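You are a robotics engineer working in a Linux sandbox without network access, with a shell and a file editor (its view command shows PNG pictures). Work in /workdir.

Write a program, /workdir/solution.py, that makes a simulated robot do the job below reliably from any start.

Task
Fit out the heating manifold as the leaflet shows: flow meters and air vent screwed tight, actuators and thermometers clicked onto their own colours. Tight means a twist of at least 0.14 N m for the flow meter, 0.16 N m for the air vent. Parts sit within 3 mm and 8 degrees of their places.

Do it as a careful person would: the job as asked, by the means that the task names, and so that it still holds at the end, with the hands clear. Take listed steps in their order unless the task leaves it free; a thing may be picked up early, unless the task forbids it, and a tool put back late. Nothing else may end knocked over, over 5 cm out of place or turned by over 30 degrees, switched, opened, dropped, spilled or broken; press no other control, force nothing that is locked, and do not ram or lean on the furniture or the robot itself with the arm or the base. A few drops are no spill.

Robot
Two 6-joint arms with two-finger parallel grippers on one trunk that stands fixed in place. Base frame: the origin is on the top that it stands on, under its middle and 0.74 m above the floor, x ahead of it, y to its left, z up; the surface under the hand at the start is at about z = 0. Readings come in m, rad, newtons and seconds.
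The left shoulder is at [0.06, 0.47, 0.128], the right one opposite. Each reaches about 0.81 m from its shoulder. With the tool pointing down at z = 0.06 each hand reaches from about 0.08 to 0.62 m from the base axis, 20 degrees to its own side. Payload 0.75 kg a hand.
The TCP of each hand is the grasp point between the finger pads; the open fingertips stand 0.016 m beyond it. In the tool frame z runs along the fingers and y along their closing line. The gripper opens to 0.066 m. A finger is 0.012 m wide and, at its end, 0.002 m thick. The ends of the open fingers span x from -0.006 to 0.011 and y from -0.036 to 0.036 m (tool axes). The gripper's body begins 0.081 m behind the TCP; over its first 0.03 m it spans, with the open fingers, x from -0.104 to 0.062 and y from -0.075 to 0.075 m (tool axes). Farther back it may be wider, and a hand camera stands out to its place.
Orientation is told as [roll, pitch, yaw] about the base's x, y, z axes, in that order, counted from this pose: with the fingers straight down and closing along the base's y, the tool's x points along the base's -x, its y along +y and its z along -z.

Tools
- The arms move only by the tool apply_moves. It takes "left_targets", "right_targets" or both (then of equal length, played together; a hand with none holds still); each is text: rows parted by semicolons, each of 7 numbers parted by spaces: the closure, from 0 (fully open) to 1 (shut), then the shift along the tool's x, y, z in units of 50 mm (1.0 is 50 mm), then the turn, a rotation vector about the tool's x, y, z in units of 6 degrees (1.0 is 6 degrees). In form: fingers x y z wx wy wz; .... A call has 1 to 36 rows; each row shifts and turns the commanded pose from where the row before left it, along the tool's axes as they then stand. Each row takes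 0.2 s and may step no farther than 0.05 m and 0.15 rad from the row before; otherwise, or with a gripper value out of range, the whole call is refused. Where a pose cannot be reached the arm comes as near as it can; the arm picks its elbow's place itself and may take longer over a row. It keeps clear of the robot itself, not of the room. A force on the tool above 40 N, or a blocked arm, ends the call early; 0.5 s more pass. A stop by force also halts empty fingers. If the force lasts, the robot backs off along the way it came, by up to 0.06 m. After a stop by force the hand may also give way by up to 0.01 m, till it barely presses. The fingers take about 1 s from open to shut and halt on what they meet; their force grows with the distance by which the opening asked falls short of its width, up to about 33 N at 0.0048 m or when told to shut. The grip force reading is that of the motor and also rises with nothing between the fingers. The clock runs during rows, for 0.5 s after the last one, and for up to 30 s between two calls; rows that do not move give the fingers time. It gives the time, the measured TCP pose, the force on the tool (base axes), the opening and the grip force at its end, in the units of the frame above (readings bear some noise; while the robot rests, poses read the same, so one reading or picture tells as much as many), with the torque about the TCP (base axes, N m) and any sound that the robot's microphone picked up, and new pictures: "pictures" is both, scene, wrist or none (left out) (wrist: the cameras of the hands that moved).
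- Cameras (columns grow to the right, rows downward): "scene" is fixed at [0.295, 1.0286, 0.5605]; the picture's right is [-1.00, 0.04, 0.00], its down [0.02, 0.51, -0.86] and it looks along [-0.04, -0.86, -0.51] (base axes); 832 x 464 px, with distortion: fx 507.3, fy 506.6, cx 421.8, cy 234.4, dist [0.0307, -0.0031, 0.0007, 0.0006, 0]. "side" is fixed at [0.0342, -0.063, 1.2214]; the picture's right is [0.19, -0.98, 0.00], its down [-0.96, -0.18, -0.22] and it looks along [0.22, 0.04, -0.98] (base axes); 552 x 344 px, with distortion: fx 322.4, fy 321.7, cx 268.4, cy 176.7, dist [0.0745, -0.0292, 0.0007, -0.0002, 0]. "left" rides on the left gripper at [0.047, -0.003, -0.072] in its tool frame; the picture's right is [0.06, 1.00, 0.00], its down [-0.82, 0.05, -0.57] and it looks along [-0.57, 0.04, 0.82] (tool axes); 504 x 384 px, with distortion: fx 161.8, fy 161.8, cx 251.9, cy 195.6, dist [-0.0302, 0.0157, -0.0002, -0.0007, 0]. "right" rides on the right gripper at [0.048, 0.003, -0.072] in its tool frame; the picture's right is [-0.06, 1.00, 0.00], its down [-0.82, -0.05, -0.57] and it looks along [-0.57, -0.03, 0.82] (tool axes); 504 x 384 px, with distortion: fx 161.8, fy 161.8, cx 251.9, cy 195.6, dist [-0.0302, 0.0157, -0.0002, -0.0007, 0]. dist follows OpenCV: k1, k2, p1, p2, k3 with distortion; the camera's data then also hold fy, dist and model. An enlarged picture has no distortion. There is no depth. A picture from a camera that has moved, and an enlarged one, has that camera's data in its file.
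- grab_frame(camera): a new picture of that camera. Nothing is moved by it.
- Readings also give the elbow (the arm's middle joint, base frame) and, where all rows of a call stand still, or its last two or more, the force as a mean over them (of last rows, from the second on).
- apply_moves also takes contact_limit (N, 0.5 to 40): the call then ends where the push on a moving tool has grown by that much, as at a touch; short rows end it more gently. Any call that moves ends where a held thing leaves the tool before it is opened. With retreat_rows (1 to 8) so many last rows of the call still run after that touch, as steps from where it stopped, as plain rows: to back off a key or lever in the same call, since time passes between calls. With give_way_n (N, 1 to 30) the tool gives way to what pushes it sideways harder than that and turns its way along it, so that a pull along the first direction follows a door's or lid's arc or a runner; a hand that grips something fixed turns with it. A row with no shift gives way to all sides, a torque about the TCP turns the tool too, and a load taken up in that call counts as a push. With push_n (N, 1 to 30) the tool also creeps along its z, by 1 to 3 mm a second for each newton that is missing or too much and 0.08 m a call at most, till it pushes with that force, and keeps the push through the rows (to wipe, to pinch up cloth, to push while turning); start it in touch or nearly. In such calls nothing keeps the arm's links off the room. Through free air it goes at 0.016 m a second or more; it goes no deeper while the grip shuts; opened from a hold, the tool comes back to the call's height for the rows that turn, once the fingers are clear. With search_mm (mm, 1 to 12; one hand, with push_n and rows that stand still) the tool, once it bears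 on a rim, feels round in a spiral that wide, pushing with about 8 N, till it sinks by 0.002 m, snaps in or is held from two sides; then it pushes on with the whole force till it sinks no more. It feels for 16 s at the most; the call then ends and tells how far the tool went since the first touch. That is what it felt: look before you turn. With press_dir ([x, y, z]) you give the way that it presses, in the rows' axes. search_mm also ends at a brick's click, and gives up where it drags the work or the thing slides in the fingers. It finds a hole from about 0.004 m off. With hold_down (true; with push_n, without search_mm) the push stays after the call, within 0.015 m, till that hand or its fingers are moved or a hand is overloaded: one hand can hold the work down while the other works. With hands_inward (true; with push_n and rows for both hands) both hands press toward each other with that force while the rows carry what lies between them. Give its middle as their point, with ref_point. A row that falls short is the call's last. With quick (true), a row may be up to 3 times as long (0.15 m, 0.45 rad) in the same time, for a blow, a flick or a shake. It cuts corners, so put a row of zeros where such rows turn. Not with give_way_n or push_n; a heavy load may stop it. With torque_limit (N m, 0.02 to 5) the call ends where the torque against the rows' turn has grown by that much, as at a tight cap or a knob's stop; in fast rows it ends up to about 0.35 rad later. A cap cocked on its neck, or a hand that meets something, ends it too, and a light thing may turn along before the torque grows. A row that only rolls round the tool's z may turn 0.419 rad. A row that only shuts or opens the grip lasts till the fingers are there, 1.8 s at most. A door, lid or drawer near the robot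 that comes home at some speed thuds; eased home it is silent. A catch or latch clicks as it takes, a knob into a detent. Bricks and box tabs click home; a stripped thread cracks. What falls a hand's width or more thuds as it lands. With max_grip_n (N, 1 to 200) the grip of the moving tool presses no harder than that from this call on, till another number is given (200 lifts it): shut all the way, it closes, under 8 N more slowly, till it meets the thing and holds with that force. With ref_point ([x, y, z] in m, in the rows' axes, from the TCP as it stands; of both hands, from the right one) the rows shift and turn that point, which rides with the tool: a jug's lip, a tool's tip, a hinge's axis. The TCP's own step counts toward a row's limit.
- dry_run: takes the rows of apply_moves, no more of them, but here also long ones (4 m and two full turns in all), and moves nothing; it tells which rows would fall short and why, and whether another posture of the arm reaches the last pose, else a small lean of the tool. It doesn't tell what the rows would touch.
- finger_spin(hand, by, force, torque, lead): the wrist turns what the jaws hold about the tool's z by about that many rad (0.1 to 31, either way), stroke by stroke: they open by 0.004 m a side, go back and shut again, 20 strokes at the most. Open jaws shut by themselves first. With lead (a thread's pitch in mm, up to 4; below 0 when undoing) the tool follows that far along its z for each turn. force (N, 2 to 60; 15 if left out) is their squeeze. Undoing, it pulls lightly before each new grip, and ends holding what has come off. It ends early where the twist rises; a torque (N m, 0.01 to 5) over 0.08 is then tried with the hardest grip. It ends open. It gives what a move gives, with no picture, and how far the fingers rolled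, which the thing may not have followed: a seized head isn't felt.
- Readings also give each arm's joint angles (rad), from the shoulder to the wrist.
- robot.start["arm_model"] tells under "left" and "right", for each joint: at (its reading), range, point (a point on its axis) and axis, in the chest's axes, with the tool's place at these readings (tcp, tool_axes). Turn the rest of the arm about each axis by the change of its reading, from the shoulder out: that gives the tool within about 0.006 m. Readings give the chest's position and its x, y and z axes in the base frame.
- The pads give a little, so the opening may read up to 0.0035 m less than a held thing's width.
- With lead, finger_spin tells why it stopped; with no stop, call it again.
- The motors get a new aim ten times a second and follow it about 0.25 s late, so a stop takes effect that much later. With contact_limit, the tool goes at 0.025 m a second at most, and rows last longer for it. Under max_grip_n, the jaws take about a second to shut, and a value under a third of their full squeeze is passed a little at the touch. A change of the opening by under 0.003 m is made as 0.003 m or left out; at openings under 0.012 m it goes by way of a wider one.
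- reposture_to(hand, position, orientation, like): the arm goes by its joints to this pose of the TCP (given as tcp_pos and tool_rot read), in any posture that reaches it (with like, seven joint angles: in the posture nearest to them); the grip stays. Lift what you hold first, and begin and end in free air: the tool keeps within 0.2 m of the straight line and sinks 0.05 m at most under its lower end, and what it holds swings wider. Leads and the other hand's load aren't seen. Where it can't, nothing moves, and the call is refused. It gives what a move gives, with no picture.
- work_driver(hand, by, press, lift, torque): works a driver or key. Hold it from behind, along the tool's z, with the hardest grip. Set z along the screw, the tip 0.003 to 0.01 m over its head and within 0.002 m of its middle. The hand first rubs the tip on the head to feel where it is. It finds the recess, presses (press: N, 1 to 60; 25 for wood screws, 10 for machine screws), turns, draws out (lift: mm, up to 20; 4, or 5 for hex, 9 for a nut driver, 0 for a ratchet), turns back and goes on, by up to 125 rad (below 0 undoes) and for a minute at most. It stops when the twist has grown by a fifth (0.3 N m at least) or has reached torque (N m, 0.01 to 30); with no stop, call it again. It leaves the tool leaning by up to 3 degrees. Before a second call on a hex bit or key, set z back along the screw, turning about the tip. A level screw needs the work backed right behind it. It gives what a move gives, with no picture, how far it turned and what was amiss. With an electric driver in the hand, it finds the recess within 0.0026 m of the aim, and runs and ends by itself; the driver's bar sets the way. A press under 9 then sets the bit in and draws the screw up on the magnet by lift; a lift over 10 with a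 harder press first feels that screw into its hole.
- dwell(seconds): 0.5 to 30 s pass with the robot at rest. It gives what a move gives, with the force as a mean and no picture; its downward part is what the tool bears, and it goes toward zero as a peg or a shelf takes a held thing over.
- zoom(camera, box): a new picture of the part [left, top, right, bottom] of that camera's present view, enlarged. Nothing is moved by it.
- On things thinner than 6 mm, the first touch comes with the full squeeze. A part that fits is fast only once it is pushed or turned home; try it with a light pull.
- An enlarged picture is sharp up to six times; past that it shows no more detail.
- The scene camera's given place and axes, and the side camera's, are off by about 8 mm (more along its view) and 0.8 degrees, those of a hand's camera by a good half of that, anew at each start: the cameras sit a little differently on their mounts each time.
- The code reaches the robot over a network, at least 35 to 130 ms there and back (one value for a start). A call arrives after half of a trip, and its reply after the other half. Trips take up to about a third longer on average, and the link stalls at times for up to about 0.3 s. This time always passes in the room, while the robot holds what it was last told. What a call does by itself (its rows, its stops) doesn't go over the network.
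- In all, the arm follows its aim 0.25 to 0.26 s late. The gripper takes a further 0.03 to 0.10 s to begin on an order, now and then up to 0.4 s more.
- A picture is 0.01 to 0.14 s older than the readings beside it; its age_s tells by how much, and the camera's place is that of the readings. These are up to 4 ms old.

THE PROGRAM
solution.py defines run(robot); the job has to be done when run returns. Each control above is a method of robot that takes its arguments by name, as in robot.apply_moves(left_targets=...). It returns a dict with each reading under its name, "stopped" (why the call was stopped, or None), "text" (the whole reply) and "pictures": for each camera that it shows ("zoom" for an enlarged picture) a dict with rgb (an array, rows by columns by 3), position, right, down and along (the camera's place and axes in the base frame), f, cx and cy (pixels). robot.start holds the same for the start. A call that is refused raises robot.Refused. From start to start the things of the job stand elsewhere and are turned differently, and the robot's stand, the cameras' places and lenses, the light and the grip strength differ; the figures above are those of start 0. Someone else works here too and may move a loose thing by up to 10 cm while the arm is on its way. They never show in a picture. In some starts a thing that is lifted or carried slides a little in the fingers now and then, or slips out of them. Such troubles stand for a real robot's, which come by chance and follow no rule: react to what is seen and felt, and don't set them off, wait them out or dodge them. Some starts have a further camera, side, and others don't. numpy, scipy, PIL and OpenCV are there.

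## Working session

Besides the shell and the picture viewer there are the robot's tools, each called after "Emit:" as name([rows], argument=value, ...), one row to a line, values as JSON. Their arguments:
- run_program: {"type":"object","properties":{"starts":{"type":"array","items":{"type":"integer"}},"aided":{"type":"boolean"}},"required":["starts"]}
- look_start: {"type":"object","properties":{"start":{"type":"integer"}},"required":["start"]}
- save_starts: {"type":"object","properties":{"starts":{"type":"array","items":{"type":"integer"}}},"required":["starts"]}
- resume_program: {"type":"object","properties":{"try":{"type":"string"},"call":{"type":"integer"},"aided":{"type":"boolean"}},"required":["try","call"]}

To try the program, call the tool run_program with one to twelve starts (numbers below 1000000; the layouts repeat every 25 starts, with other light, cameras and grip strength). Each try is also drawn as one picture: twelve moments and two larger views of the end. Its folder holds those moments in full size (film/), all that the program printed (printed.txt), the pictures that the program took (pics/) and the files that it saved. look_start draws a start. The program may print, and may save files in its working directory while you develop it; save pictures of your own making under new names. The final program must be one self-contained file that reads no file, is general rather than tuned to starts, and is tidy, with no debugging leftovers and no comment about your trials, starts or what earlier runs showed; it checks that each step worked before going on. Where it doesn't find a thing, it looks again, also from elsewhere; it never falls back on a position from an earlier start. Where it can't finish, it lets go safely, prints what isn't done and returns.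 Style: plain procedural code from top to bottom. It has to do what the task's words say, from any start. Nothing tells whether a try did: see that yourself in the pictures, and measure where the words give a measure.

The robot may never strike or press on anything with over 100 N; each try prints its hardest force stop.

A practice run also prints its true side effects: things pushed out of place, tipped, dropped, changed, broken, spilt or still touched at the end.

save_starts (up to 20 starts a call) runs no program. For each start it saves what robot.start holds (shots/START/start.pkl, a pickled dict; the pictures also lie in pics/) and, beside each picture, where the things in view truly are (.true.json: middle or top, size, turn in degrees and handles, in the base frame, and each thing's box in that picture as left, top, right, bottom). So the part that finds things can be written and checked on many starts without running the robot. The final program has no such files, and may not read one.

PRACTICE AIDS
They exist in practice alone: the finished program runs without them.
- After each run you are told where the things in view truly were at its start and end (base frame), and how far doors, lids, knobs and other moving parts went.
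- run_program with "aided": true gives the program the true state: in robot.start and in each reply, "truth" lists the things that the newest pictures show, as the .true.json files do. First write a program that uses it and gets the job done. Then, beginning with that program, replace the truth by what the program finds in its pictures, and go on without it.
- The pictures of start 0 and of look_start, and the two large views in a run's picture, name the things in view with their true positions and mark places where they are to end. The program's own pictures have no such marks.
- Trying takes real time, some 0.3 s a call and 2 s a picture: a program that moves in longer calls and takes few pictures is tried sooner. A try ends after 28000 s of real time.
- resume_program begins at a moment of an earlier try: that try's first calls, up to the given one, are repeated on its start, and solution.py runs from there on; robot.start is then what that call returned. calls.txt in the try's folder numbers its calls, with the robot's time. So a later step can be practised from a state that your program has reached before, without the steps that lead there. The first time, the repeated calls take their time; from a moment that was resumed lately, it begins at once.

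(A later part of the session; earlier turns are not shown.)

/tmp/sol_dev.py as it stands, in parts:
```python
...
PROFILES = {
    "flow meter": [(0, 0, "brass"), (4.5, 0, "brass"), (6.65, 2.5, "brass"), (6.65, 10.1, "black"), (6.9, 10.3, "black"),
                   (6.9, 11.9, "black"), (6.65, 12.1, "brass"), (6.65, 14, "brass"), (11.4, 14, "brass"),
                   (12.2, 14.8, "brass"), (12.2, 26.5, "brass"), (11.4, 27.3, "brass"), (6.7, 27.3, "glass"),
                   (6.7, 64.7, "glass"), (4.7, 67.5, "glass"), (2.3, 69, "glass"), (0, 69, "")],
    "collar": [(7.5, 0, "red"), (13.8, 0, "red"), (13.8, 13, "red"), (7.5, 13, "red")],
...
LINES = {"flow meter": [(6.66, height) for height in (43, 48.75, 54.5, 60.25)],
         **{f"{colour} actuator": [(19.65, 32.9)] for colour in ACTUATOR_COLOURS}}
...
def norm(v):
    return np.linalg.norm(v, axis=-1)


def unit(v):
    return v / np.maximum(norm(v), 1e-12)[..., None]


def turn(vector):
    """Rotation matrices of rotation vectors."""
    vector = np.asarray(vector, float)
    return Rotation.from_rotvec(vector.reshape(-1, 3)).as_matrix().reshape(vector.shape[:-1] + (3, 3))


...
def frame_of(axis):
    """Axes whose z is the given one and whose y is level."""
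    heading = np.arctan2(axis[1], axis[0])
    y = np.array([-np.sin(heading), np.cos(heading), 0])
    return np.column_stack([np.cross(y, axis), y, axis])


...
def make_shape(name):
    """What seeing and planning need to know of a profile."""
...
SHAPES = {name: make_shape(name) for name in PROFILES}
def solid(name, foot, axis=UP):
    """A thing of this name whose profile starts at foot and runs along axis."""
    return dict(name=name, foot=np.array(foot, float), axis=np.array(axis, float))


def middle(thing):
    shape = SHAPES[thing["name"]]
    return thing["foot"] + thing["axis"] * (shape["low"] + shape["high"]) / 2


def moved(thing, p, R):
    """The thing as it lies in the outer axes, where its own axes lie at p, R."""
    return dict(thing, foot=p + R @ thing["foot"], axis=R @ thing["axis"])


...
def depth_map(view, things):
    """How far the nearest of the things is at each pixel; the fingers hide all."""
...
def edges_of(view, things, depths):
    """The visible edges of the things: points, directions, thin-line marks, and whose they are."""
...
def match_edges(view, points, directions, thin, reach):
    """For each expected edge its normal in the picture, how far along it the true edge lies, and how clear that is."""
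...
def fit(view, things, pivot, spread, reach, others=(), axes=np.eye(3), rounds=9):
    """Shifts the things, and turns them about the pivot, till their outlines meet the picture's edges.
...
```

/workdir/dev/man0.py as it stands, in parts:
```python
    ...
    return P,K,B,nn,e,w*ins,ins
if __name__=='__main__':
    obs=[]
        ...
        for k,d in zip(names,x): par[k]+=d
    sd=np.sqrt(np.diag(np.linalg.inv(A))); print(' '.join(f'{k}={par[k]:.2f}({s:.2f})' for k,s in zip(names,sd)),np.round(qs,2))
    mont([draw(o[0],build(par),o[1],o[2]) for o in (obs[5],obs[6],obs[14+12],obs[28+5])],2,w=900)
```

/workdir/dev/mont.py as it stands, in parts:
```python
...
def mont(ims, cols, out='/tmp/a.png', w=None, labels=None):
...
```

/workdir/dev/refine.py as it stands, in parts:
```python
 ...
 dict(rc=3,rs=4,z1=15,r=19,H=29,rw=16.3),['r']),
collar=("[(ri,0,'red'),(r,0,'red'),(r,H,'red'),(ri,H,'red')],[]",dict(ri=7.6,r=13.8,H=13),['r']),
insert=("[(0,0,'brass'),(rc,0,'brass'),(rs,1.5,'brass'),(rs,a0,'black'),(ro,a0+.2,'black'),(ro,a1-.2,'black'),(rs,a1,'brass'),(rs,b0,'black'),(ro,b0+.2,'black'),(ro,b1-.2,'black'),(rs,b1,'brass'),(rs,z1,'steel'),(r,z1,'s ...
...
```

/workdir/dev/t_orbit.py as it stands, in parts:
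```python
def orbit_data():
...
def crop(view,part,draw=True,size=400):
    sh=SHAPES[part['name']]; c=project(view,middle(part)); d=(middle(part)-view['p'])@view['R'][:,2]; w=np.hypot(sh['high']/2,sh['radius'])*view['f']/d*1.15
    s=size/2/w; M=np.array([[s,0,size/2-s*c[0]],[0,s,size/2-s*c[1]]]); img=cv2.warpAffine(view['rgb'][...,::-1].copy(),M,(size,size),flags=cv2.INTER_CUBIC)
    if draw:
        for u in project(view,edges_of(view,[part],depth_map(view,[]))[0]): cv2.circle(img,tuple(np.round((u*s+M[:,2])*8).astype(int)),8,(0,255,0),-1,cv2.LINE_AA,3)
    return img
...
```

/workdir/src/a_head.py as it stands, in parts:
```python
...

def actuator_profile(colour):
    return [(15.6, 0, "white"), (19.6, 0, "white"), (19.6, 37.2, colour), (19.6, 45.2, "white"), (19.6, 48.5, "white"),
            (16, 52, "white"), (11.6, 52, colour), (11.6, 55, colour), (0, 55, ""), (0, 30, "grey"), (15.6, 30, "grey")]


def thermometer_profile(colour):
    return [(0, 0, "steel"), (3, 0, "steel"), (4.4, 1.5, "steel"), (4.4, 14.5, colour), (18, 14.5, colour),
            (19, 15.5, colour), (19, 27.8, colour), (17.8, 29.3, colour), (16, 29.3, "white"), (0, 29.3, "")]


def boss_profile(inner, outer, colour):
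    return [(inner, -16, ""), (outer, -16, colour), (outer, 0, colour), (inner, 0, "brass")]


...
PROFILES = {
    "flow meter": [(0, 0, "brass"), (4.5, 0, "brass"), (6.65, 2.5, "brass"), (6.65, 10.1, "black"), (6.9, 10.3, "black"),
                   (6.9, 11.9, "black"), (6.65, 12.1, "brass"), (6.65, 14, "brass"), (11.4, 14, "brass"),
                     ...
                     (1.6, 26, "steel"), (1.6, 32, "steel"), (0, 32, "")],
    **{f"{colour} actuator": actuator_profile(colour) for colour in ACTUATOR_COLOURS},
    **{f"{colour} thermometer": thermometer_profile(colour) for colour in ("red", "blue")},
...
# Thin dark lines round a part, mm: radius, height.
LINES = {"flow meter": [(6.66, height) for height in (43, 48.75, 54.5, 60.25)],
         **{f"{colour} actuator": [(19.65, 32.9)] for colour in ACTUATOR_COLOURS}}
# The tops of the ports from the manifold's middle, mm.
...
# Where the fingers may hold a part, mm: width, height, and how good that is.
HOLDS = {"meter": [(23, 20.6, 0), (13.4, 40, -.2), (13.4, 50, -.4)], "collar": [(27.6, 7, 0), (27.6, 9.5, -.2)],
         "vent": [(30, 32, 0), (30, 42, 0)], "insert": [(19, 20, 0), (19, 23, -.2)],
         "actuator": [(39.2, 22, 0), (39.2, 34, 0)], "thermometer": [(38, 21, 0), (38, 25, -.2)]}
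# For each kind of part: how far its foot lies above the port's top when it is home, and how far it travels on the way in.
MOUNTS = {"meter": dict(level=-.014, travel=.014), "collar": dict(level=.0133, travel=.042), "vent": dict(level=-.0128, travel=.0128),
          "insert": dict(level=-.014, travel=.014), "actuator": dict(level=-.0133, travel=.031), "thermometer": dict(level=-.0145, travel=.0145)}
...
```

View /tmp/a.png

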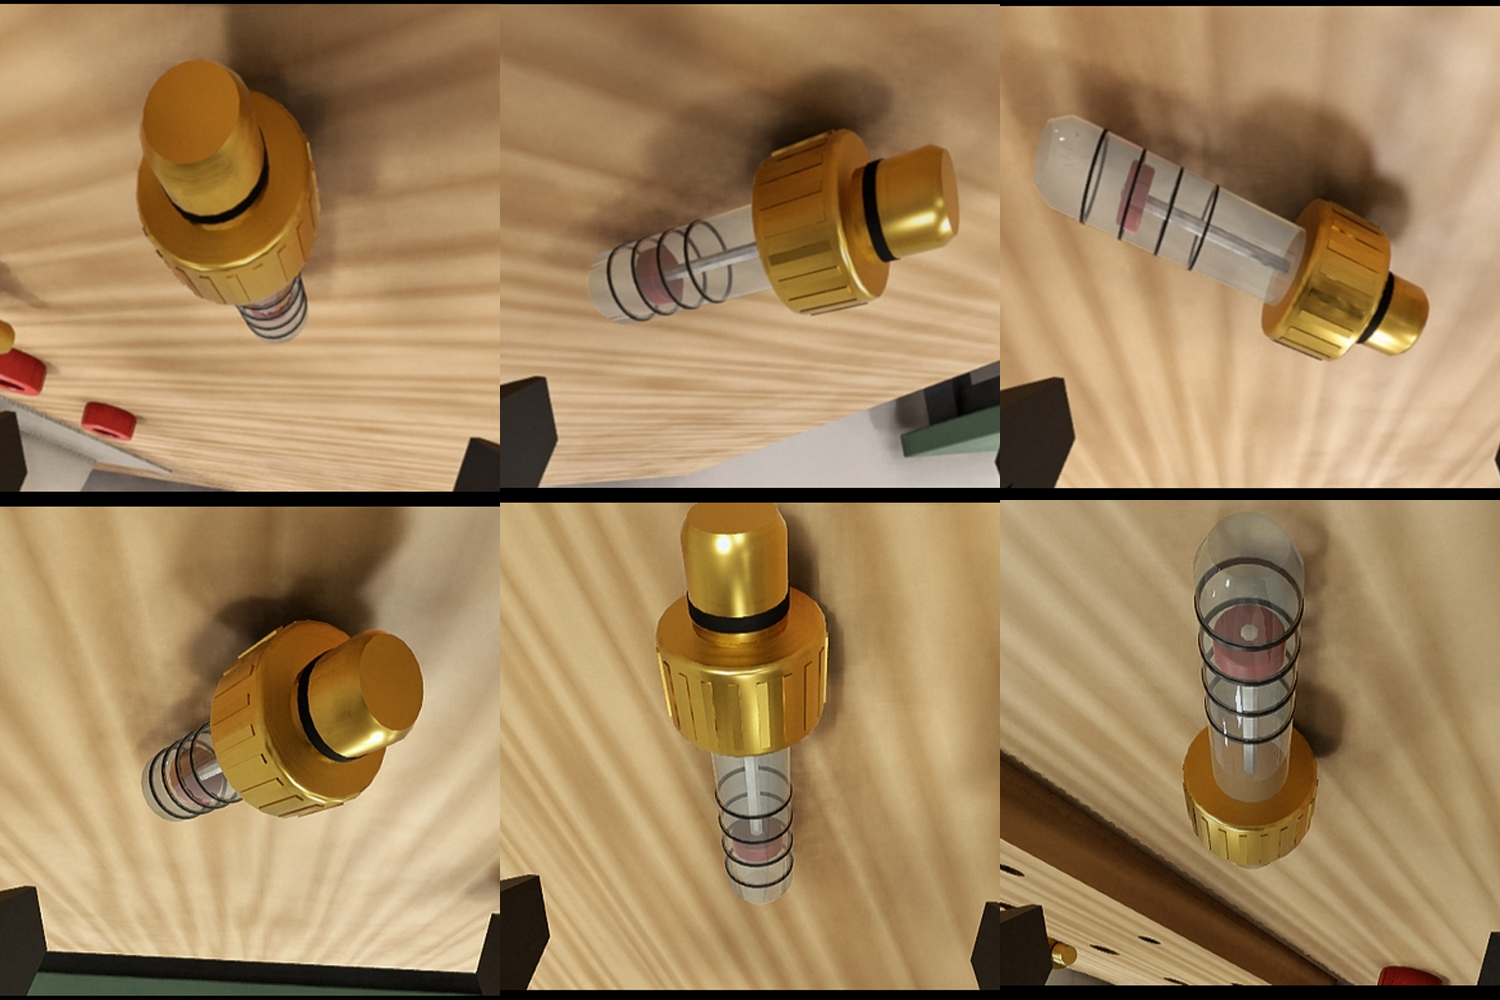

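```bash
cd /workdir; cat > dev/t_ba.py <<'E'
exec(open('/workdir/dev/t_orbit.py').read())
DEF=dict(
meter=("[(0,0,'brass'),(rc,0,'brass'),(rs,zc,'brass'),(rs,o0,'black'),(ro,o0+.2,'black'),(ro,o1-.2,'black'),(ru,o1,'brass'),(ru,n0,'brass'),(rn-c,n0,'brass'),(rn,n0+c,'brass'),(rn,n1-c,'brass'),(rn-c,n1,'brass'),(rt,n1,'glass'),(rt,zt,'glass'),(r2,z2,'glass'),(r3,H,'glass'),(0,H,'')],[(rl,l0),(rl,l1),(rl,l2),(rl,l3)]",
 {k:v*1.037 for k,v in dict(rc=4.8,rs=6.65,zc=2.5,o0=10.1,o1=12,ro=6.9,ru=6.2,n0=14,rn=12.2,c=.8,n1=27.3,rt=6.7,zt=64.7,r2=4.7,z2=67.5,r3=2.3,H=69,rl=6.66,l0=43,l1=48.75,l2=54.5,l3=60.25).items()}),
vent=("[(0,0,'brass'),(rc,0,'brass'),(rs,zc,'brass'),(rs,z1,'brass'),(r1,z1,'brass'),(r1,z2,'brass'),(rb,z3,'brass'),(rb,z4,'brass'),(rl,z4,'brass'),(rl,z5,'brass'),(rk,z5,'black'),(rk,H-.7,'black'),(rk-.7,H,'black'),(0,H,'')],[]",
 dict(rc=3.4,rs=4.9,zc=1.8,z1=12.8,r1=9,z2=17,rb=15,z3=21,z4=53.9,rl=16,z5=59,rk=4.8,H=67.2)),
actuator=("[(ri,0,'white'),(r,0,'white'),(r,b0,'band'),(r,b1,'white'),(r,z1,'white'),(r1,z2,'white'),(rk,z2,'band'),(rk,H,'band'),(0,H,''),(0,zi,'grey'),(ri,zi,'grey')],[(r+.05,l0)]",
 dict(ri=15.6,r=19.6,b0=37.2,b1=45.2,z1=48.5,r1=16,z2=52,rk=11.6,H=55,l0=32.9,zi=30)),
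thermometer=("[(0,0,'steel'),(rc,0,'steel'),(rs,zc,'steel'),(rs,z1,'band'),(r-c,z1,'band'),(r,z1+c,'band'),(r,z2,'band'),(r2,H,'band'),(rw,H,'white'),(0,H,'')],[]",
 dict(rc=3,rs=4.4,zc=1.5,z1=14.5,r=19,c=1,z2=27.8,r2=17.8,H=29.3,rw=16)),
collar=("[(ri,0,'red'),(r,0,'red'),(r,H,'red'),(ri,H,'red')],[]",dict(ri=7.5,r=13.8,H=13)),
insert=("[(0,0,'brass'),(rc,0,'brass'),(rs,zc,'brass'),(rs,a0,'black'),(ro,a0+.2,'black'),(ro,a1-.2,'black'),(rs,a1,'brass'),(rs,b0,'black'),(ro,b0+.2,'black'),(ro,b1-.2,'black'),(rs,b1,'brass'),(rs,z1,'steel'),(r,z1,'steel'),(r,z2-c,'grey'),(r-c,z2,'grey'),(rp,z2,'steel'),(rp,H,'steel'),(0,H,'')],[]",
 dict(rc=5,rs=6.6,zc=1.8,a0=4,a1=6.2,b0=9,b1=11.2,ro=6.9,z1=14,r=9.5,c=.7,z2=26,rp=1.6,H=32)),
)
def ba(kind,groups,text,par,rounds=10,campri=(.0005,.003)):
    names=list(par); par=dict(par); par0=dict(par); n=len(names)
    def build(p):
        PROFILES['x'],LINES['x']=eval(text,{},p); return np.vstack([np.array([c[:2] for c in PROFILES['x']],float),np.reshape(LINES['x'],(-1,2))])/1000
    build(par); SHAPES['x']=make_shape('x')
    # per-view poses of the part (as seen), tied to one pose per group by the camera prior
    obs=[]
    for g,(r,o) in enumerate(groups.items()):
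        for view,part in o:
            part=dict(part,name='x')
            for reach in (.003,.001): f=fit(view,[part],middle(part),[.01]*3+[.1]*3,reach); part=f['things'][0]
            obs.append([g,view,part,f['quality']])
    G=len(groups)
    for it in range(rounds):
        C=build(par); SHAPES['x']=sh=make_shape('x'); nv=len(sh['corners'])
        Dp=np.array([(build(dict(par,**{k:par[k]+.01}))-C)/.01 for k in names]); build(par)
        N=n+6*len(obs)+3*G+3*G; A=np.zeros((N,N)); b=np.zeros(N)
        A[:n,:n]=np.eye(n)/2.**2; b[:n]=np.array([par0[k]-par[k] for k in names])/2.**2
        for i,o in enumerate(obs):
            g,view,part,_=o; P,T,thin,_=edges_of(view,[part],depth_map(view,[])); R=frame_of(part['axis']); piv=middle(part)
            local=(P-view['p'])@view['R']; width=max(1.3,.0005*view['f']/np.median(local[:,2])*.75**it)
            nn,e,clear=match_edges(view,P,T,thin,width); o[3]=(clear*(abs(e)<1.3)).mean()
            slope=np.column_stack([nn,-(nn*local[:,:2]).sum(1)/local[:,2]])*view['f']/local[:,2:]@view['R'].T
            X=(P-part['foot'])@R; rz=np.column_stack([norm(X[:,:2]),X[:,2]]); rad=np.column_stack([unit(X[:,:2]),0*X[:,0]])@R.T
            t=np.clip(((rz[:,None]-sh['corners'])*sh['steps']).sum(-1)/np.maximum((sh['steps']**2).sum(1),1e-12),0,1); d=norm(rz[:,None]-sh['corners']-t[...,None]*sh['steps']); i0=d.argmin(1); t=t[np.arange(len(t)),i0]
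            Dm=Dp[:,i0]*(1-t)[:,None]+Dp[:,(i0+1)%nv]*t[:,None]
            if thin.any(): Dm[:,thin]=Dp[:,nv+norm(rz[thin][:,None]-sh['lines']).argmin(1)]
            J=np.hstack([(Dm[...,0]*(slope*rad).sum(1)+Dm[...,1]*(slope@R[:,2])).T,slope,np.cross(P-piv,slope)])
            w=clear/(1+(e/(.6*width))**2)/width**2*.5; ix=np.r_[:n,n+6*i:n+6*i+6]
            A[np.ix_(ix,ix)]+=J.T@(J*w[:,None]); b[ix]+=J.T@(e*w); A[ix[n:],ix[n:]]+=[1e3]*3+[100]*3
            # the reference point (fixed height on the axis) is the same for all views, but for the camera's errors
            h=par0['H']/2000; ref=part['foot']+part['axis']*h; arm_=ref-piv; K=np.array([[0,arm_[2],-arm_[1]],[-arm_[2],0,arm_[0]],[arm_[1],-arm_[0],0]])
            ray=unit(ref-view['p']); dist=norm(ref-view['p']); W=np.linalg.inv(campri[0]**2*np.eye(3)+(campri[1]*dist)**2*(np.eye(3)-np.outer(ray,ray)))
            J=np.hstack([np.eye(3),K,-np.eye(3),-view['R']]); ix=np.r_[n+6*i:n+6*i+6,n+6*len(obs)+3*g:n+6*len(obs)+3*g+3,n+6*len(obs)+3*G+3*g:n+6*len(obs)+3*G+3*g+3]
            res=-(ref-middle(groups[list(groups)[g]][0][1])); 
            if it>1: W=W/(1+(o[4]@W@o[4])/9)
            A[np.ix_(ix,ix)]+=J.T@W@J; b[ix]+=J.T@W@res; o[4:]=[None,J,ix,res,ray]
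        ix=np.r_[N-3*G:N]; A[ix,ix]+=1/.0006**2
        x=np.linalg.solve(A,b)
        for k,d in zip(names,x): par[k]+=d
        for i,o in enumerate(obs):
            m=x[n+6*i:n+6*i+6]; piv=middle(o[2]); Rm=turn(m[3:]); o[2]=moved(o[2],piv+m[:3]-Rm@piv,Rm); o[4]=o[5]@x[o[6]]-o[7]
    build(par); SHAPES['x']=make_shape('x'); sd=np.sqrt(np.diag(np.linalg.inv(A)))
    print(kind,' '.join(f'{k}={par[k]:.2f}'+('?' if s>.3 else '') for k,s in zip(names,sd)))
    print('  q',np.round(np.mean([o[3] for o in obs]),3),'along rms',np.round(np.std([o[4]@o[8] for o in obs])*1000,2),'all',np.round(np.sqrt(np.mean([o[4]**2 for o in obs]))*1000,2),'cam',x[-3*G:]*1000,'z',[np.round((middle(groups[r][0][1])+x[N-6*G+3*g:][:3])[2]*1000,1) for g,r in enumerate(groups)])
    return par,obs
if __name__=='__main__' or 1:
    data=orbit_data(); ims=[]
    for kind in sys.argv[1].split(','):
        par,obs=ba(kind,data[kind],*DEF[kind])
        for k in eval(sys.argv[2]): ims.append(crop(obs[k][1],obs[k][2],True,500))
    mont(ims,3,w=500)
E
time ./rx dev/t_ba.py meter,vent "(3,14,17)"
```

```text
Traceback (most recent call last):
  File "<string>", line 5, in <module>
    exec(compile(open(sys.argv[0]).read(),sys.argv[0],'exec'))
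    ~~~~^^^^^^^^^^^^^^^^^^^^^^^^^^^^^^^^^^^^^^^^^^^^^^^^^^^^^^
  File "dev/t_ba.py", line 64, in <module>
    par,obs=ba(kind,data[kind],*DEF[kind])
            ~~^^^^^^^^^^^^^^^^^^^^^^^^^^^^
  File "dev/t_ba.py", line 34, in ba
    g,view,part,_=o; P,T,thin,_=edges_of(view,[part],depth_map(view,[])); R=frame_of(part['axis']); piv=middle(part)
    ^^^^^^^^^^^^^
ValueError: too many values to unpack (expected 4)

real	0m5.630s
user	0m4.902s
sys	0m0.677s
```

View /tmp/a.png

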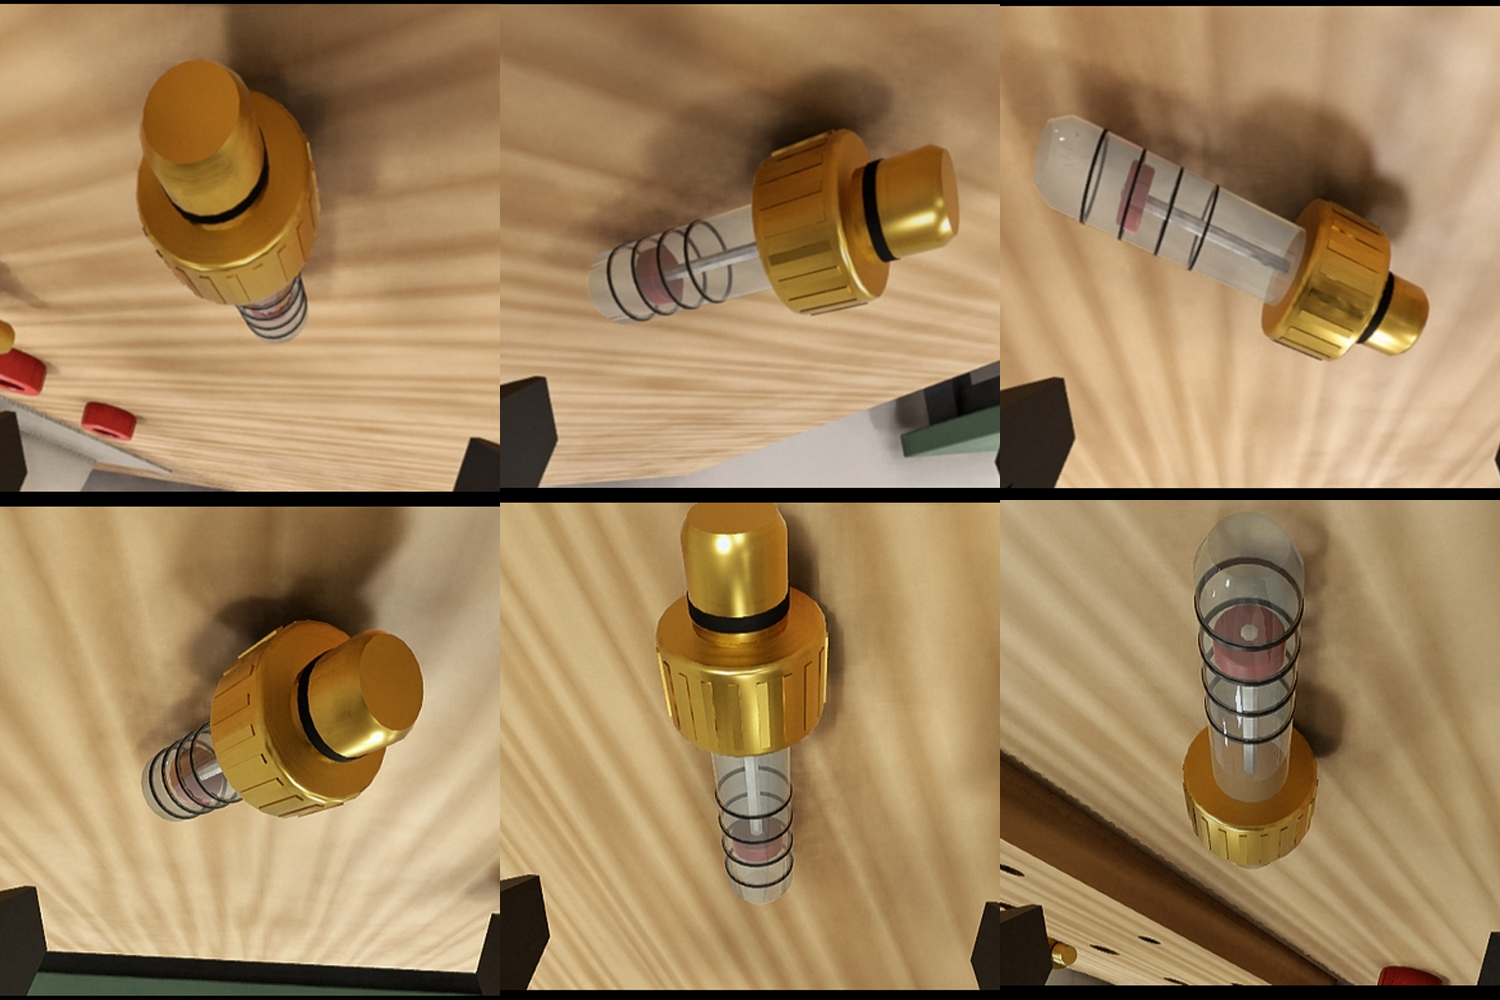

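```bash
cd /workdir; sed -i 's/g,view,part,_=o; P/g,view,part=o[:3]; P/' dev/t_ba.py; time ./rx dev/t_ba.py meter,vent,actuator,thermometer,collar,insert "(3,14)" && python3 - <<'E'
import cv2
im=cv2.imread('/tmp/a.png'); print(im.shape)
import numpy as np
t=[im[r*500:(r+1)*500,c*500:(c+1)*500] for r in range(4) for c in range(3)]
cv2.imwrite('/tmp/a.png',np.vstack([np.hstack([cv2.resize(x,(400,400),interpolation=cv2.INTER_AREA) for x in t[r*4:r*4+4]]) for r in range(3)]))
E
```

```text
meter rc=5.73 rs=6.96 zc=1.84 o0=9.06 o1=11.11 ro=7.25 ru=6.89 n0=13.04 rn=12.76 c=1.22 n1=27.10 rt=7.00 zt=66.16 r2=4.78 z2=69.28 r3=2.34? H=69.38 rl=6.89 l0=43.42 l1=49.45 l2=55.46 l3=61.47
  q 0.704 along rms 0.26 all 0.53 cam [ 0.09  0.38 -0.1  -0.02  0.31 -0.01] z [np.float64(11.3), np.float64(11.2)]
vent rc=3.71 rs=4.90 zc=1.91 z1=12.99 r1=8.95 z2=17.01 rb=14.95 z3=21.08 z4=54.15 rl=16.04 z5=59.59 rk=4.80 H=68.02
  q 0.657 along rms 0.23 all 0.22 cam [ 0.09  0.15 -0.18  0.17 -0.04  0.07] z [np.float64(15.7), np.float64(16.0)]
actuator ri=15.85 r=19.58 b0=36.95 b1=45.01 z1=47.75 r1=15.46 z2=51.90 rk=11.64 H=54.73 l0=32.73 zi=29.48?
  q 0.724 along rms 0.43 all 0.37 cam [-0.03  0.05 -0.05  0.23  0.15  0.11] z [np.float64(20.4), np.float64(19.4)]
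thermometer rc=3.24 rs=4.24 zc=1.47? z1=14.18 r=18.37 c=0.82 z2=27.14 r2=16.87 H=28.36 rw=15.51
  q 0.909 along rms 0.14 all 0.18 cam [ 0.07  0.31 -0.24  0.12  0.18 -0.14] z [np.float64(14.1), np.float64(14.7)]
collar ri=7.58 r=14.04 H=12.14
  q 0.834 along rms 0.11 all 0.14 cam [ 0.15  0.15  0.17  0.14  0.23 -0.11] z [np.float64(7.7), np.float64(6.1)]
insert rc=5.85 rs=7.01 zc=1.75 a0=3.86 a1=5.94 b0=8.84 b1=10.91 ro=7.24 z1=13.35 r=9.30 c=0.69 z2=26.04 rp=1.79 H=31.84
  q 0.731 along rms 0.22 all 0.45 cam [ 0.17  0.51 -0.29  0.27  0.17 -0.02] z [np.float64(17.4), np.float64(17.0)]
(2000, 1500, 3)
real	0m19.892s
user	0m19.172s
sys	0m0.685s
```

View /tmp/a.png

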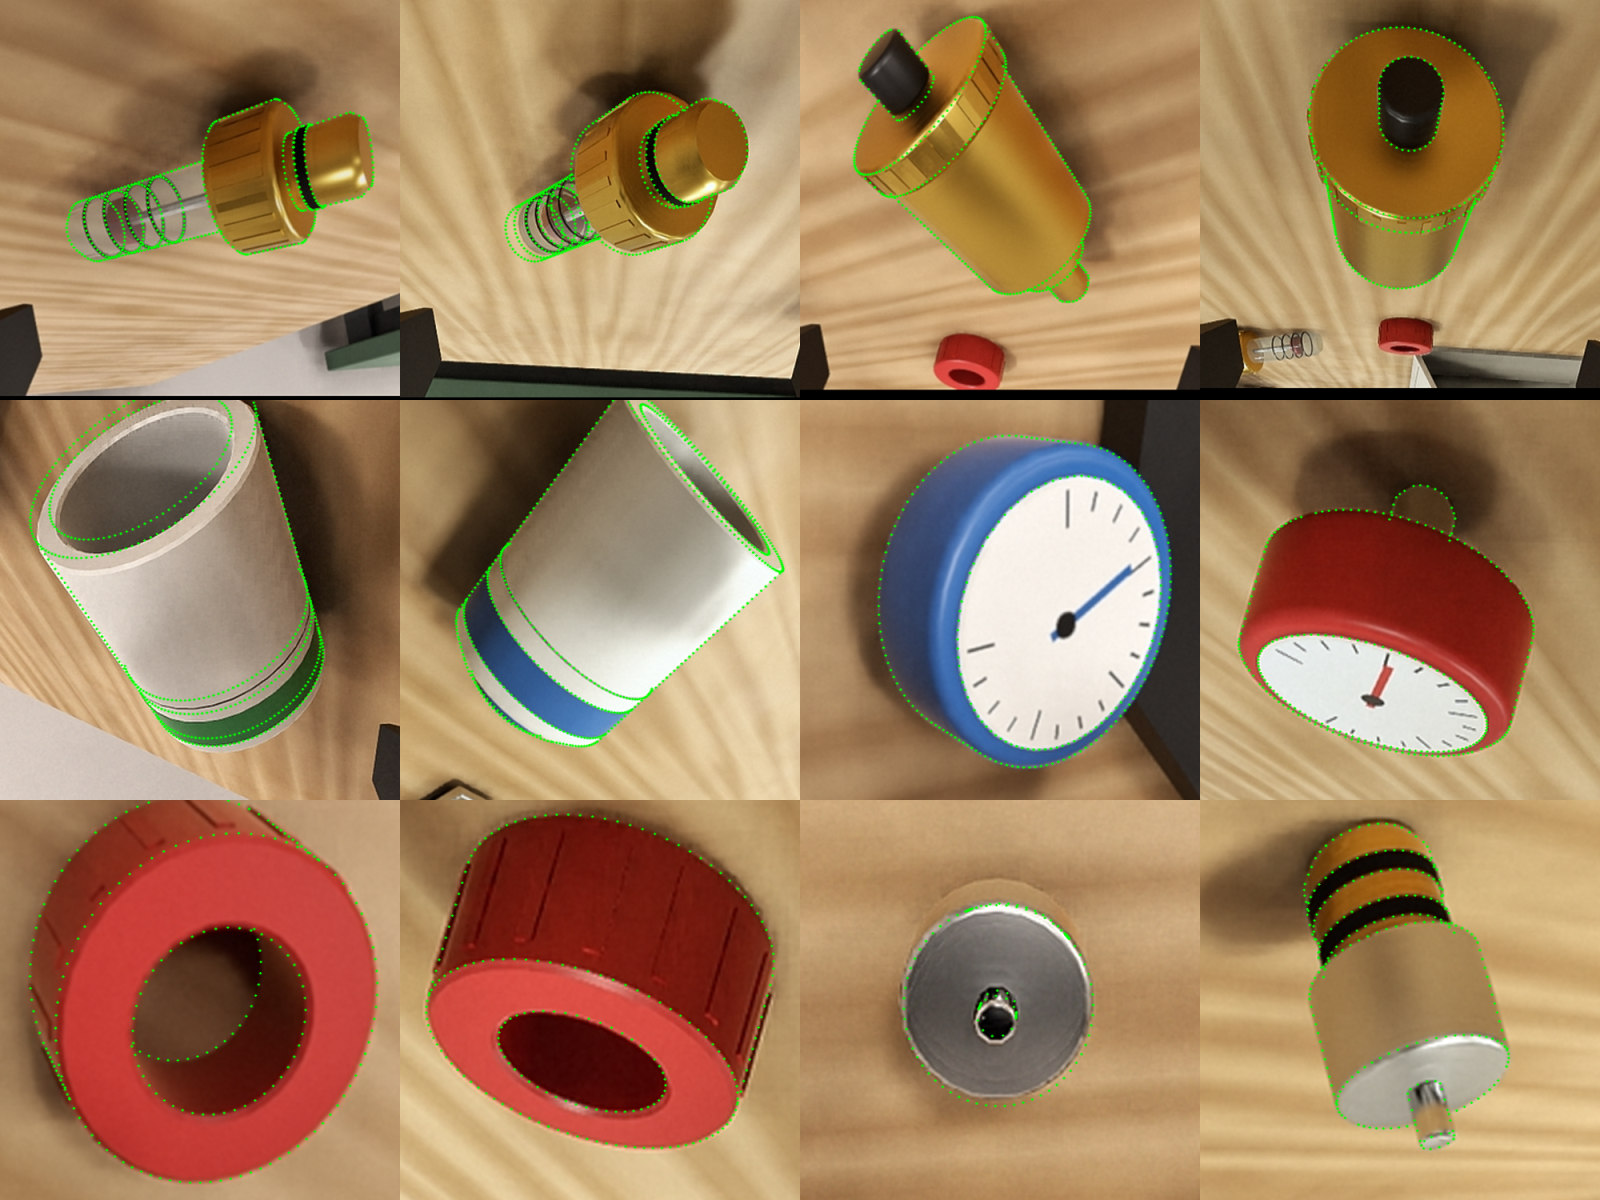

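```bash
cd /workdir; python3 - <<'E'
s=open('dev/t_ba.py').read()
i=s.index("def ba(")
s=s[:i]+'''def upd(k,t): DEF[k]=(DEF[k][0],dict(DEF[k][1],**eval('dict('+t.replace(' ',',')+')')))
upd('meter','rc=5.73 rs=6.96 zc=1.84 o0=9.06 o1=11.11 ro=7.25 ru=6.89 n0=13.04 rn=12.76 c=1.22 n1=27.10 rt=7.00 zt=66.16 r2=5.3 z2=68.5 r3=2.34 H=69.2 rl=6.95 l0=43.42 l1=49.45 l2=55.46 l3=61.47')
upd('vent','rc=3.71 rs=4.90 zc=1.91 z1=12.99 r1=8.95 z2=17.01 rb=14.95 z3=21.08 z4=54.15 rl=16.04 z5=59.59 rk=4.80 H=68.02')
upd('actuator','ri=15.85 r=19.58 b0=36.95 b1=45.01 z1=47.75 r1=15.46 z2=51.90 rk=11.64 H=54.73 l0=32.73 zi=29.48')
upd('thermometer','rc=3.24 rs=4.24 zc=1.47 z1=14.18 r=18.37 c=0.82 z2=27.14 r2=16.87 H=28.36 rw=15.51')
upd('insert','rc=5.85 rs=7.01 zc=1.75 a0=3.86 a1=5.94 b0=8.84 b1=10.91 ro=7.24 z1=13.35 r=9.30 c=0.69 z2=26.04 rp=1.79 H=31.84')
DEF['collar']=("[(ri+d,0,'red'),(r-c,0,'red'),(r,c,'red'),(r,H-c,'red'),(r-c,H,'red'),(ri+d,H,'red'),(ri,H-d,'red'),(ri,d,'red')],[]",dict(ri=7.5,r=14,H=13,c=.7,d=.6))
'''+s[i:]
s=s.replace("""        for view,part in o:
            part=dict(part,name='x')
            for reach in (.003,.001): f=fit(view,[part],middle(part),[.01]*3+[.1]*3,reach); part=f['things'][0]
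""","""        fs=[]
        for view,part in o:
            part=dict(part,name='x')
            for reach in (.003,.001): f=fit(view,[part],middle(part),[.01]*3+[.1]*3,reach); part=f['things'][0]
            fs.append(part)
        cons=solid('x',np.median([p['foot'] for p in fs],0),unit(np.median([p['axis'] for p in fs],0)))
        for view,_ in o:
            part=cons
            for reach in (.001,.0005): f=fit(view,[part],middle(part),[.001]*3+[.02]*3,reach); part=f['things'][0]
""")
open('dev/t_ba.py','w').write(s)
E
./rx dev/t_ba.py meter,vent,actuator,thermometer,collar,insert "(3,14)"
```

```text
meter rc=5.73 rs=6.94 zc=1.86 o0=9.03 o1=11.08 ro=7.25 ru=6.90 n0=13.01 rn=12.72 c=1.18 n1=27.07 rt=7.03 zt=66.03 r2=4.86 z2=69.20 r3=2.34? H=69.30 rl=6.89 l0=43.37 l1=49.39 l2=55.40 l3=61.41
  q 0.758 along rms 0.14 all 0.17 cam [ 0.09  0.4  -0.17  0.1   0.49 -0.2 ] z [np.float64(11.5), np.float64(11.0)]
vent rc=3.69 rs=4.90 zc=1.86 z1=12.97 r1=8.94 z2=16.99 rb=14.95 z3=21.07 z4=54.04 rl=16.03 z5=59.66 rk=4.82 H=68.08
  q 0.672 along rms 0.17 all 0.19 cam [ 0.09  0.19 -0.18  0.16  0.05  0.02] z [np.float64(15.7), np.float64(15.9)]
actuator ri=15.82 r=19.52 b0=36.87 b1=44.91 z1=47.69 r1=15.40 z2=51.79 rk=11.62 H=54.60 l0=32.66 zi=29.36?
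  q 0.756 along rms 0.36 all 0.28 cam [ 0.01  0.02  0.04  0.23  0.21 -0.16] z [np.float64(20.7), np.float64(19.5)]
thermometer rc=3.28 rs=4.24 zc=1.45 z1=14.16 r=18.37 c=0.81 z2=27.15 r2=16.74 H=28.33 rw=15.51
  q 0.913 along rms 0.14 all 0.18 cam [ 0.07  0.31 -0.25  0.12  0.19 -0.16] z [np.float64(13.7), np.float64(14.3)]
collar ri=7.62 r=14.13 H=13.17 c=0.82 d=0.37
  q 0.897 along rms 0.14 all 0.15 cam [ 0.14  0.24  0.06  0.15  0.34 -0.25] z [np.float64(7.1), np.float64(5.4)]
insert rc=5.84 rs=7.00 zc=1.79 a0=3.85 a1=5.94 b0=8.83 b1=10.91 ro=7.24 z1=13.35 r=9.30 c=0.75 z2=26.03 rp=1.86 H=31.66
  q 0.758 along rms 0.15 all 0.15 cam [ 0.1   0.22 -0.2   0.2   0.26 -0.16] z [np.float64(17.9), np.float64(16.9)]
```

```bash
cd /workdir; python3 - <<'E'
s=open('src/a_head.py').read()
a=s.index("def actuator_profile"); b=s.index("def boss_profile")
s=s[:a]+'''def actuator_profile(colour):
    return [(15.8, 0, "white"), (19.55, 0, "white"), (19.55, 36.9, colour), (19.55, 45, "white"), (19.55, 47.8, "white"),
            (15.4, 51.9, "white"), (11.6, 51.9, colour), (11.6, 54.7, colour), (0, 54.7, ""), (0, 30, "grey"), (15.8, 30, "grey")]


def thermometer_profile(colour):
    return [(0, 0, "steel"), (3.3, 0, "steel"), (4.25, 1.45, "steel"), (4.25, 14.1, colour), (17.5, 14.1, colour),
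            (18.35, 14.95, colour), (18.35, 27.1, colour), (16.7, 28.3, colour), (15.5, 28.3, "white"), (0, 28.3, "")]


'''+s[b:]
a=s.index('    "flow meter": [(0, 0'); b=s.index('    **{f"{colour} actuator": actuator_profile')
s=s[:a]+'''    "flow meter": [(0, 0, "brass"), (5.7, 0, "brass"), (6.95, 1.85, "brass"), (6.95, 9.05, "black"), (7.25, 9.25, "black"),
                   (7.25, 10.9, "black"), (6.9, 11.1, "brass"), (6.9, 13, "brass"), (11.5, 13, "brass"),
                   (12.7, 14.2, "brass"), (12.7, 25.9, "brass"), (11.5, 27.05, "brass"), (7, 27.05, "glass"),
                   (7, 66, "glass"), (4.9, 69.2, "glass"), (0, 69.2, "")],
    "collar": [(8, 0, "red"), (13.3, 0, "red"), (14.1, .8, "red"), (14.1, 12.35, "red"), (13.3, 13.15, "red"),
               (8, 13.15, "red"), (7.6, 12.75, "red"), (7.6, .4, "red")],
    "air vent": [(0, 0, "brass"), (3.7, 0, "brass"), (4.9, 1.85, "brass"), (4.9, 13, "brass"), (8.95, 13, "brass"),
                 (8.95, 17, "brass"), (14.95, 21.05, "brass"), (14.95, 54, "brass"), (16, 54, "brass"), (16, 59.65, "brass"),
                 (4.8, 59.65, "black"), (4.8, 67.4, "black"), (4.1, 68.1, "black"), (0, 68.1, "")],
    "valve insert": [(0, 0, "brass"), (5.85, 0, "brass"), (7, 1.8, "brass"), (7, 3.85, "black"), (7.25, 4.05, "black"),
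                     (7.25, 5.75, "black"), (7, 5.95, "brass"), (7, 8.85, "black"), (7.25, 9.05, "black"),
                     (7.25, 10.7, "black"), (7, 10.9, "brass"), (7, 13.35, "steel"), (9.3, 13.35, "steel"),
                     (9.3, 25.3, "grey"), (8.55, 26.05, "grey"), (1.85, 26.05, "steel"), (1.85, 31.7, "steel"), (0, 31.7, "")],
'''+s[b:]
s=s.replace('[(6.66, height) for height in (43, 48.75, 54.5, 60.25)]','[(6.9, height) for height in (43.4, 49.4, 55.4, 61.4)]').replace('[(19.65, 32.9)]','[(19.6, 32.7)]')
s=s.replace('''HOLDS = {"meter": [(23, 20.6, 0), (13.4, 40, -.2), (13.4, 50, -.4)], "collar": [(27.6, 7, 0), (27.6, 9.5, -.2)],''','''HOLDS = {"meter": [(25, 20.6, 0), (14, 40, -.2), (14, 50, -.4)], "collar": [(28, 7, 0), (28, 9.5, -.2)],''').replace('"thermometer": [(38, 21, 0), (38, 25, -.2)]','"thermometer": [(36.6, 21, 0), (36.6, 24, -.2)]').replace('(39.2, 22, 0), (39.2, 34, 0)','(39, 22, 0), (39, 34, 0)')
a=s.index('MOUNTS = '); b=s.index('KIT = ')
s=s[:a]+'''MOUNTS = {"meter": dict(level=-.013, travel=.013), "collar": dict(level=.014, travel=.0422), "vent": dict(level=-.013, travel=.013),
          "insert": dict(level=-.0133, travel=.0133), "actuator": dict(level=-.0133, travel=.032), "thermometer": dict(level=-.014, travel=.014)}
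'''+s[b:]
open('src/a_head.py','w').write(s)
E
grep -v "held\|goal 0" runs/015_start5/out.txt | cut -c1-330 | head -30
```

```text
[0] start foot-goal [-4.13  1.07 25.07] tilt [-1.  -1.3] aim-tcp [ 1.19 -0.23 -2.57] F [-0.7  0.2  2.8] M [ 0.12  0.02 -0.26] gap 23.400 t 217.200
[1] h0.024 foot-goal [ 0.44  1.13 18.57] tilt [ 0.28 -0.68] aim-tcp [ 0.73 -0.48  1.52] F [-7.15  8.37  0.64] M [ 0.07 -0.25  0.2 ] gap 23.400 t 218.600
[2] h0.019 foot-goal [ 0.84  0.27 19.44] tilt [-0.14 -0.08] aim-tcp [-1.24 -0.06  0.28] F [-1.73  2.86  1.65] M [ 0.14  0.05 -0.28] gap 23.400 t 219.800
[3]    > apply_moves {'push_n': 8, 'search_mm': 3, 'press_dir': [0.8625006855977636, 0.001515275867888342, 0.5060536249079066]} the left tool went since the first touch: [-0.0009, 0.0018, -0.0014]
[3] searched foot-goal [ 0.68 -1.58 12.6 ] tilt [0.37 2.45] aim-tcp [ 1.18  0.01 -2.95] F [ 1.07 -0.66  9.63] M [-0.14  0.14 -0.25] gap 23.400 t 237.800
[5] rest foot-goal [ 0.57 -1.37 12.51] tilt [0.4  2.44] aim-tcp [ 1.23 -0.14 -2.96] F [ 7.31 -9.66  9.13] M [-0.19  0.19 -0.16] gap 23.400 t 238.900
[6] out foot-goal [-3.4   6.38 13.74] tilt [ 1.05 -0.85] aim-tcp [ 0.84 -1.47  6.38] F [ 1.13 -2.23 -7.08] M [-0.06 -0.08  0.27] gap 23.400 t 240.700
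[8] h0.024 foot-goal [-1.53 -0.01 32.4 ] tilt [-0.73  0.55] aim-tcp [ 1.29 -0.35 -2.45] F [-7.85  8.94 -0.06] M [-0.1  -0.05  0.25] gap 23.400 t 242.700
[9] h0.019 foot-goal [ 1.53  0.38 19.6 ] tilt [-0.32  0.19] aim-tcp [ 1.2  -0.04 -4.41] F [-2.18  3.17  1.9 ] M [ 0.11  0.04 -0.27] gap 23.400 t 244.300
[10]    > apply_moves {'push_n': 8, 'search_mm': 3, 'press_dir': [0.8718061824721042, -0.00760278985752435, 0.4897919739948776]} the left tool went since the first touch: [-0.0009, 0.0055, -0.0091]
[10] searched foot-goal [2.11 4.03 4.5 ] tilt [-0.05  1.21] aim-tcp [-0.94 -0.88  0.19] F [ 0.38 -0.12  9.54] M [-0.19  0.    0.36] gap 23.400 t 262.000
[12] rest foot-goal [2.09 3.94 4.5 ] tilt [-0.04  1.22] aim-tcp [-0.86 -0.76  0.19] F [-3.76  0.88  4.04] M [-0.18 -0.02  0.41] gap 23.400 t 263.100
[13] out foot-goal [ 1.67  6.11 11.05] tilt [ 0.42 -0.47] aim-tcp [ 1.27 -0.04  5.99] F [  7.18 -13.69 -11.16] M [-0.23 -0.19  0.36] gap 23.400 t 264.900
[15] h0.024 foot-goal [-5.34  2.49 26.79] tilt [ 0.07 -0.21] aim-tcp [ 2.2  -0.85 -0.  ] F [ 2.16 -3.14 -6.34] M [-0.11 -0.08  0.27] gap 23.400 t 266.900
[16] h0.019 foot-goal [-4.53  1.04 27.72] tilt [-0.36  0.32] aim-tcp [ 0.94  0.8  -5.97] F [0.26 0.   0.45] M [ 0.15  0.06 -0.27] gap 23.400 t 268.400
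[17]    > apply_moves {'push_n': 8, 'search_mm': 3, 'press_dir': [0.8540055844703784, 0.009562673495892498, 0.5201759480877776]} the left tool went since the first touch: [0.0006, -0.004, -0.0011]
[17] searched foot-goal [-0.56 -6.58 12.99] tilt [-0.2  2.6] aim-tcp [ 1.19  0.   -2.07] F [ 0.83 -0.53  9.47] M [-0.04  0.16 -0.33] gap 23.400 t 287.100
[19] rest foot-goal [-0.52 -6.63 12.9 ] tilt [-0.2   2.67] aim-tcp [ 1.19  0.01 -2.78] F [ 4.27 -3.27 11.22] M [-0.04  0.14 -0.32] gap 23.400 t 288.100
[20] out foot-goal [-1.7  -1.18 15.17] tilt [ 0.55 -0.17] aim-tcp [ 0.12 -1.74  6.48] F [ 1.17 -1.89 -6.92] M [-0.07 -0.05  0.26] gap 23.400 t 289.900
[22] h0.024 foot-goal [-3.28  0.52 26.5 ] tilt [-0.65 -0.02] aim-tcp [ 1.78 -0.6  -2.5 ] F [-4.93  5.35 -1.49] M [ 0.04 -0.22  0.18] gap 23.400 t 291.800
[23] h0.019 foot-goal [-2.01 -1.24 26.82] tilt [-0.32  0.76] aim-tcp [-0.06  0.62 -6.35] F [ 0.07 -0.13  2.61] M [ 0.1   0.04 -0.25] gap 23.400 t 293.200
[24]    > apply_moves {'push_n': 8, 'search_mm': 3, 'press_dir': [0.8748570631597488, -0.01919977970496174, 0.48400050361418057]} the left tool went since the first touch: [-0.0022, 0.0035, -0.0006]
[24] searched foot-goal [-3.13 -0.96 13.36] tilt [0.56 2.85] aim-tcp [-0.97 -0.89 -0.26] F [ 0.81 -0.52  9.62] M [ 0.03  0.22 -0.3 ] gap 23.400 t 311.400
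[26] rest foot-goal [-3.13 -0.96 13.36] tilt [0.56 2.85] aim-tcp [-0.97 -0.89 -0.26] F [ 5.02 -4.66 11.93] M [ 0.01  0.25 -0.31] gap 23.400 t 312.400
[27] out foot-goal [-4.84  4.74 13.46] tilt [ 0.62 -0.28] aim-tcp [ 0.93 -0.58  6.56] F [ 1.95 -2.59 -6.43] M [-0.1  -0.09  0.26] gap 23.400 t 314.200
[28] real s 113.001 cpu 1.709
```

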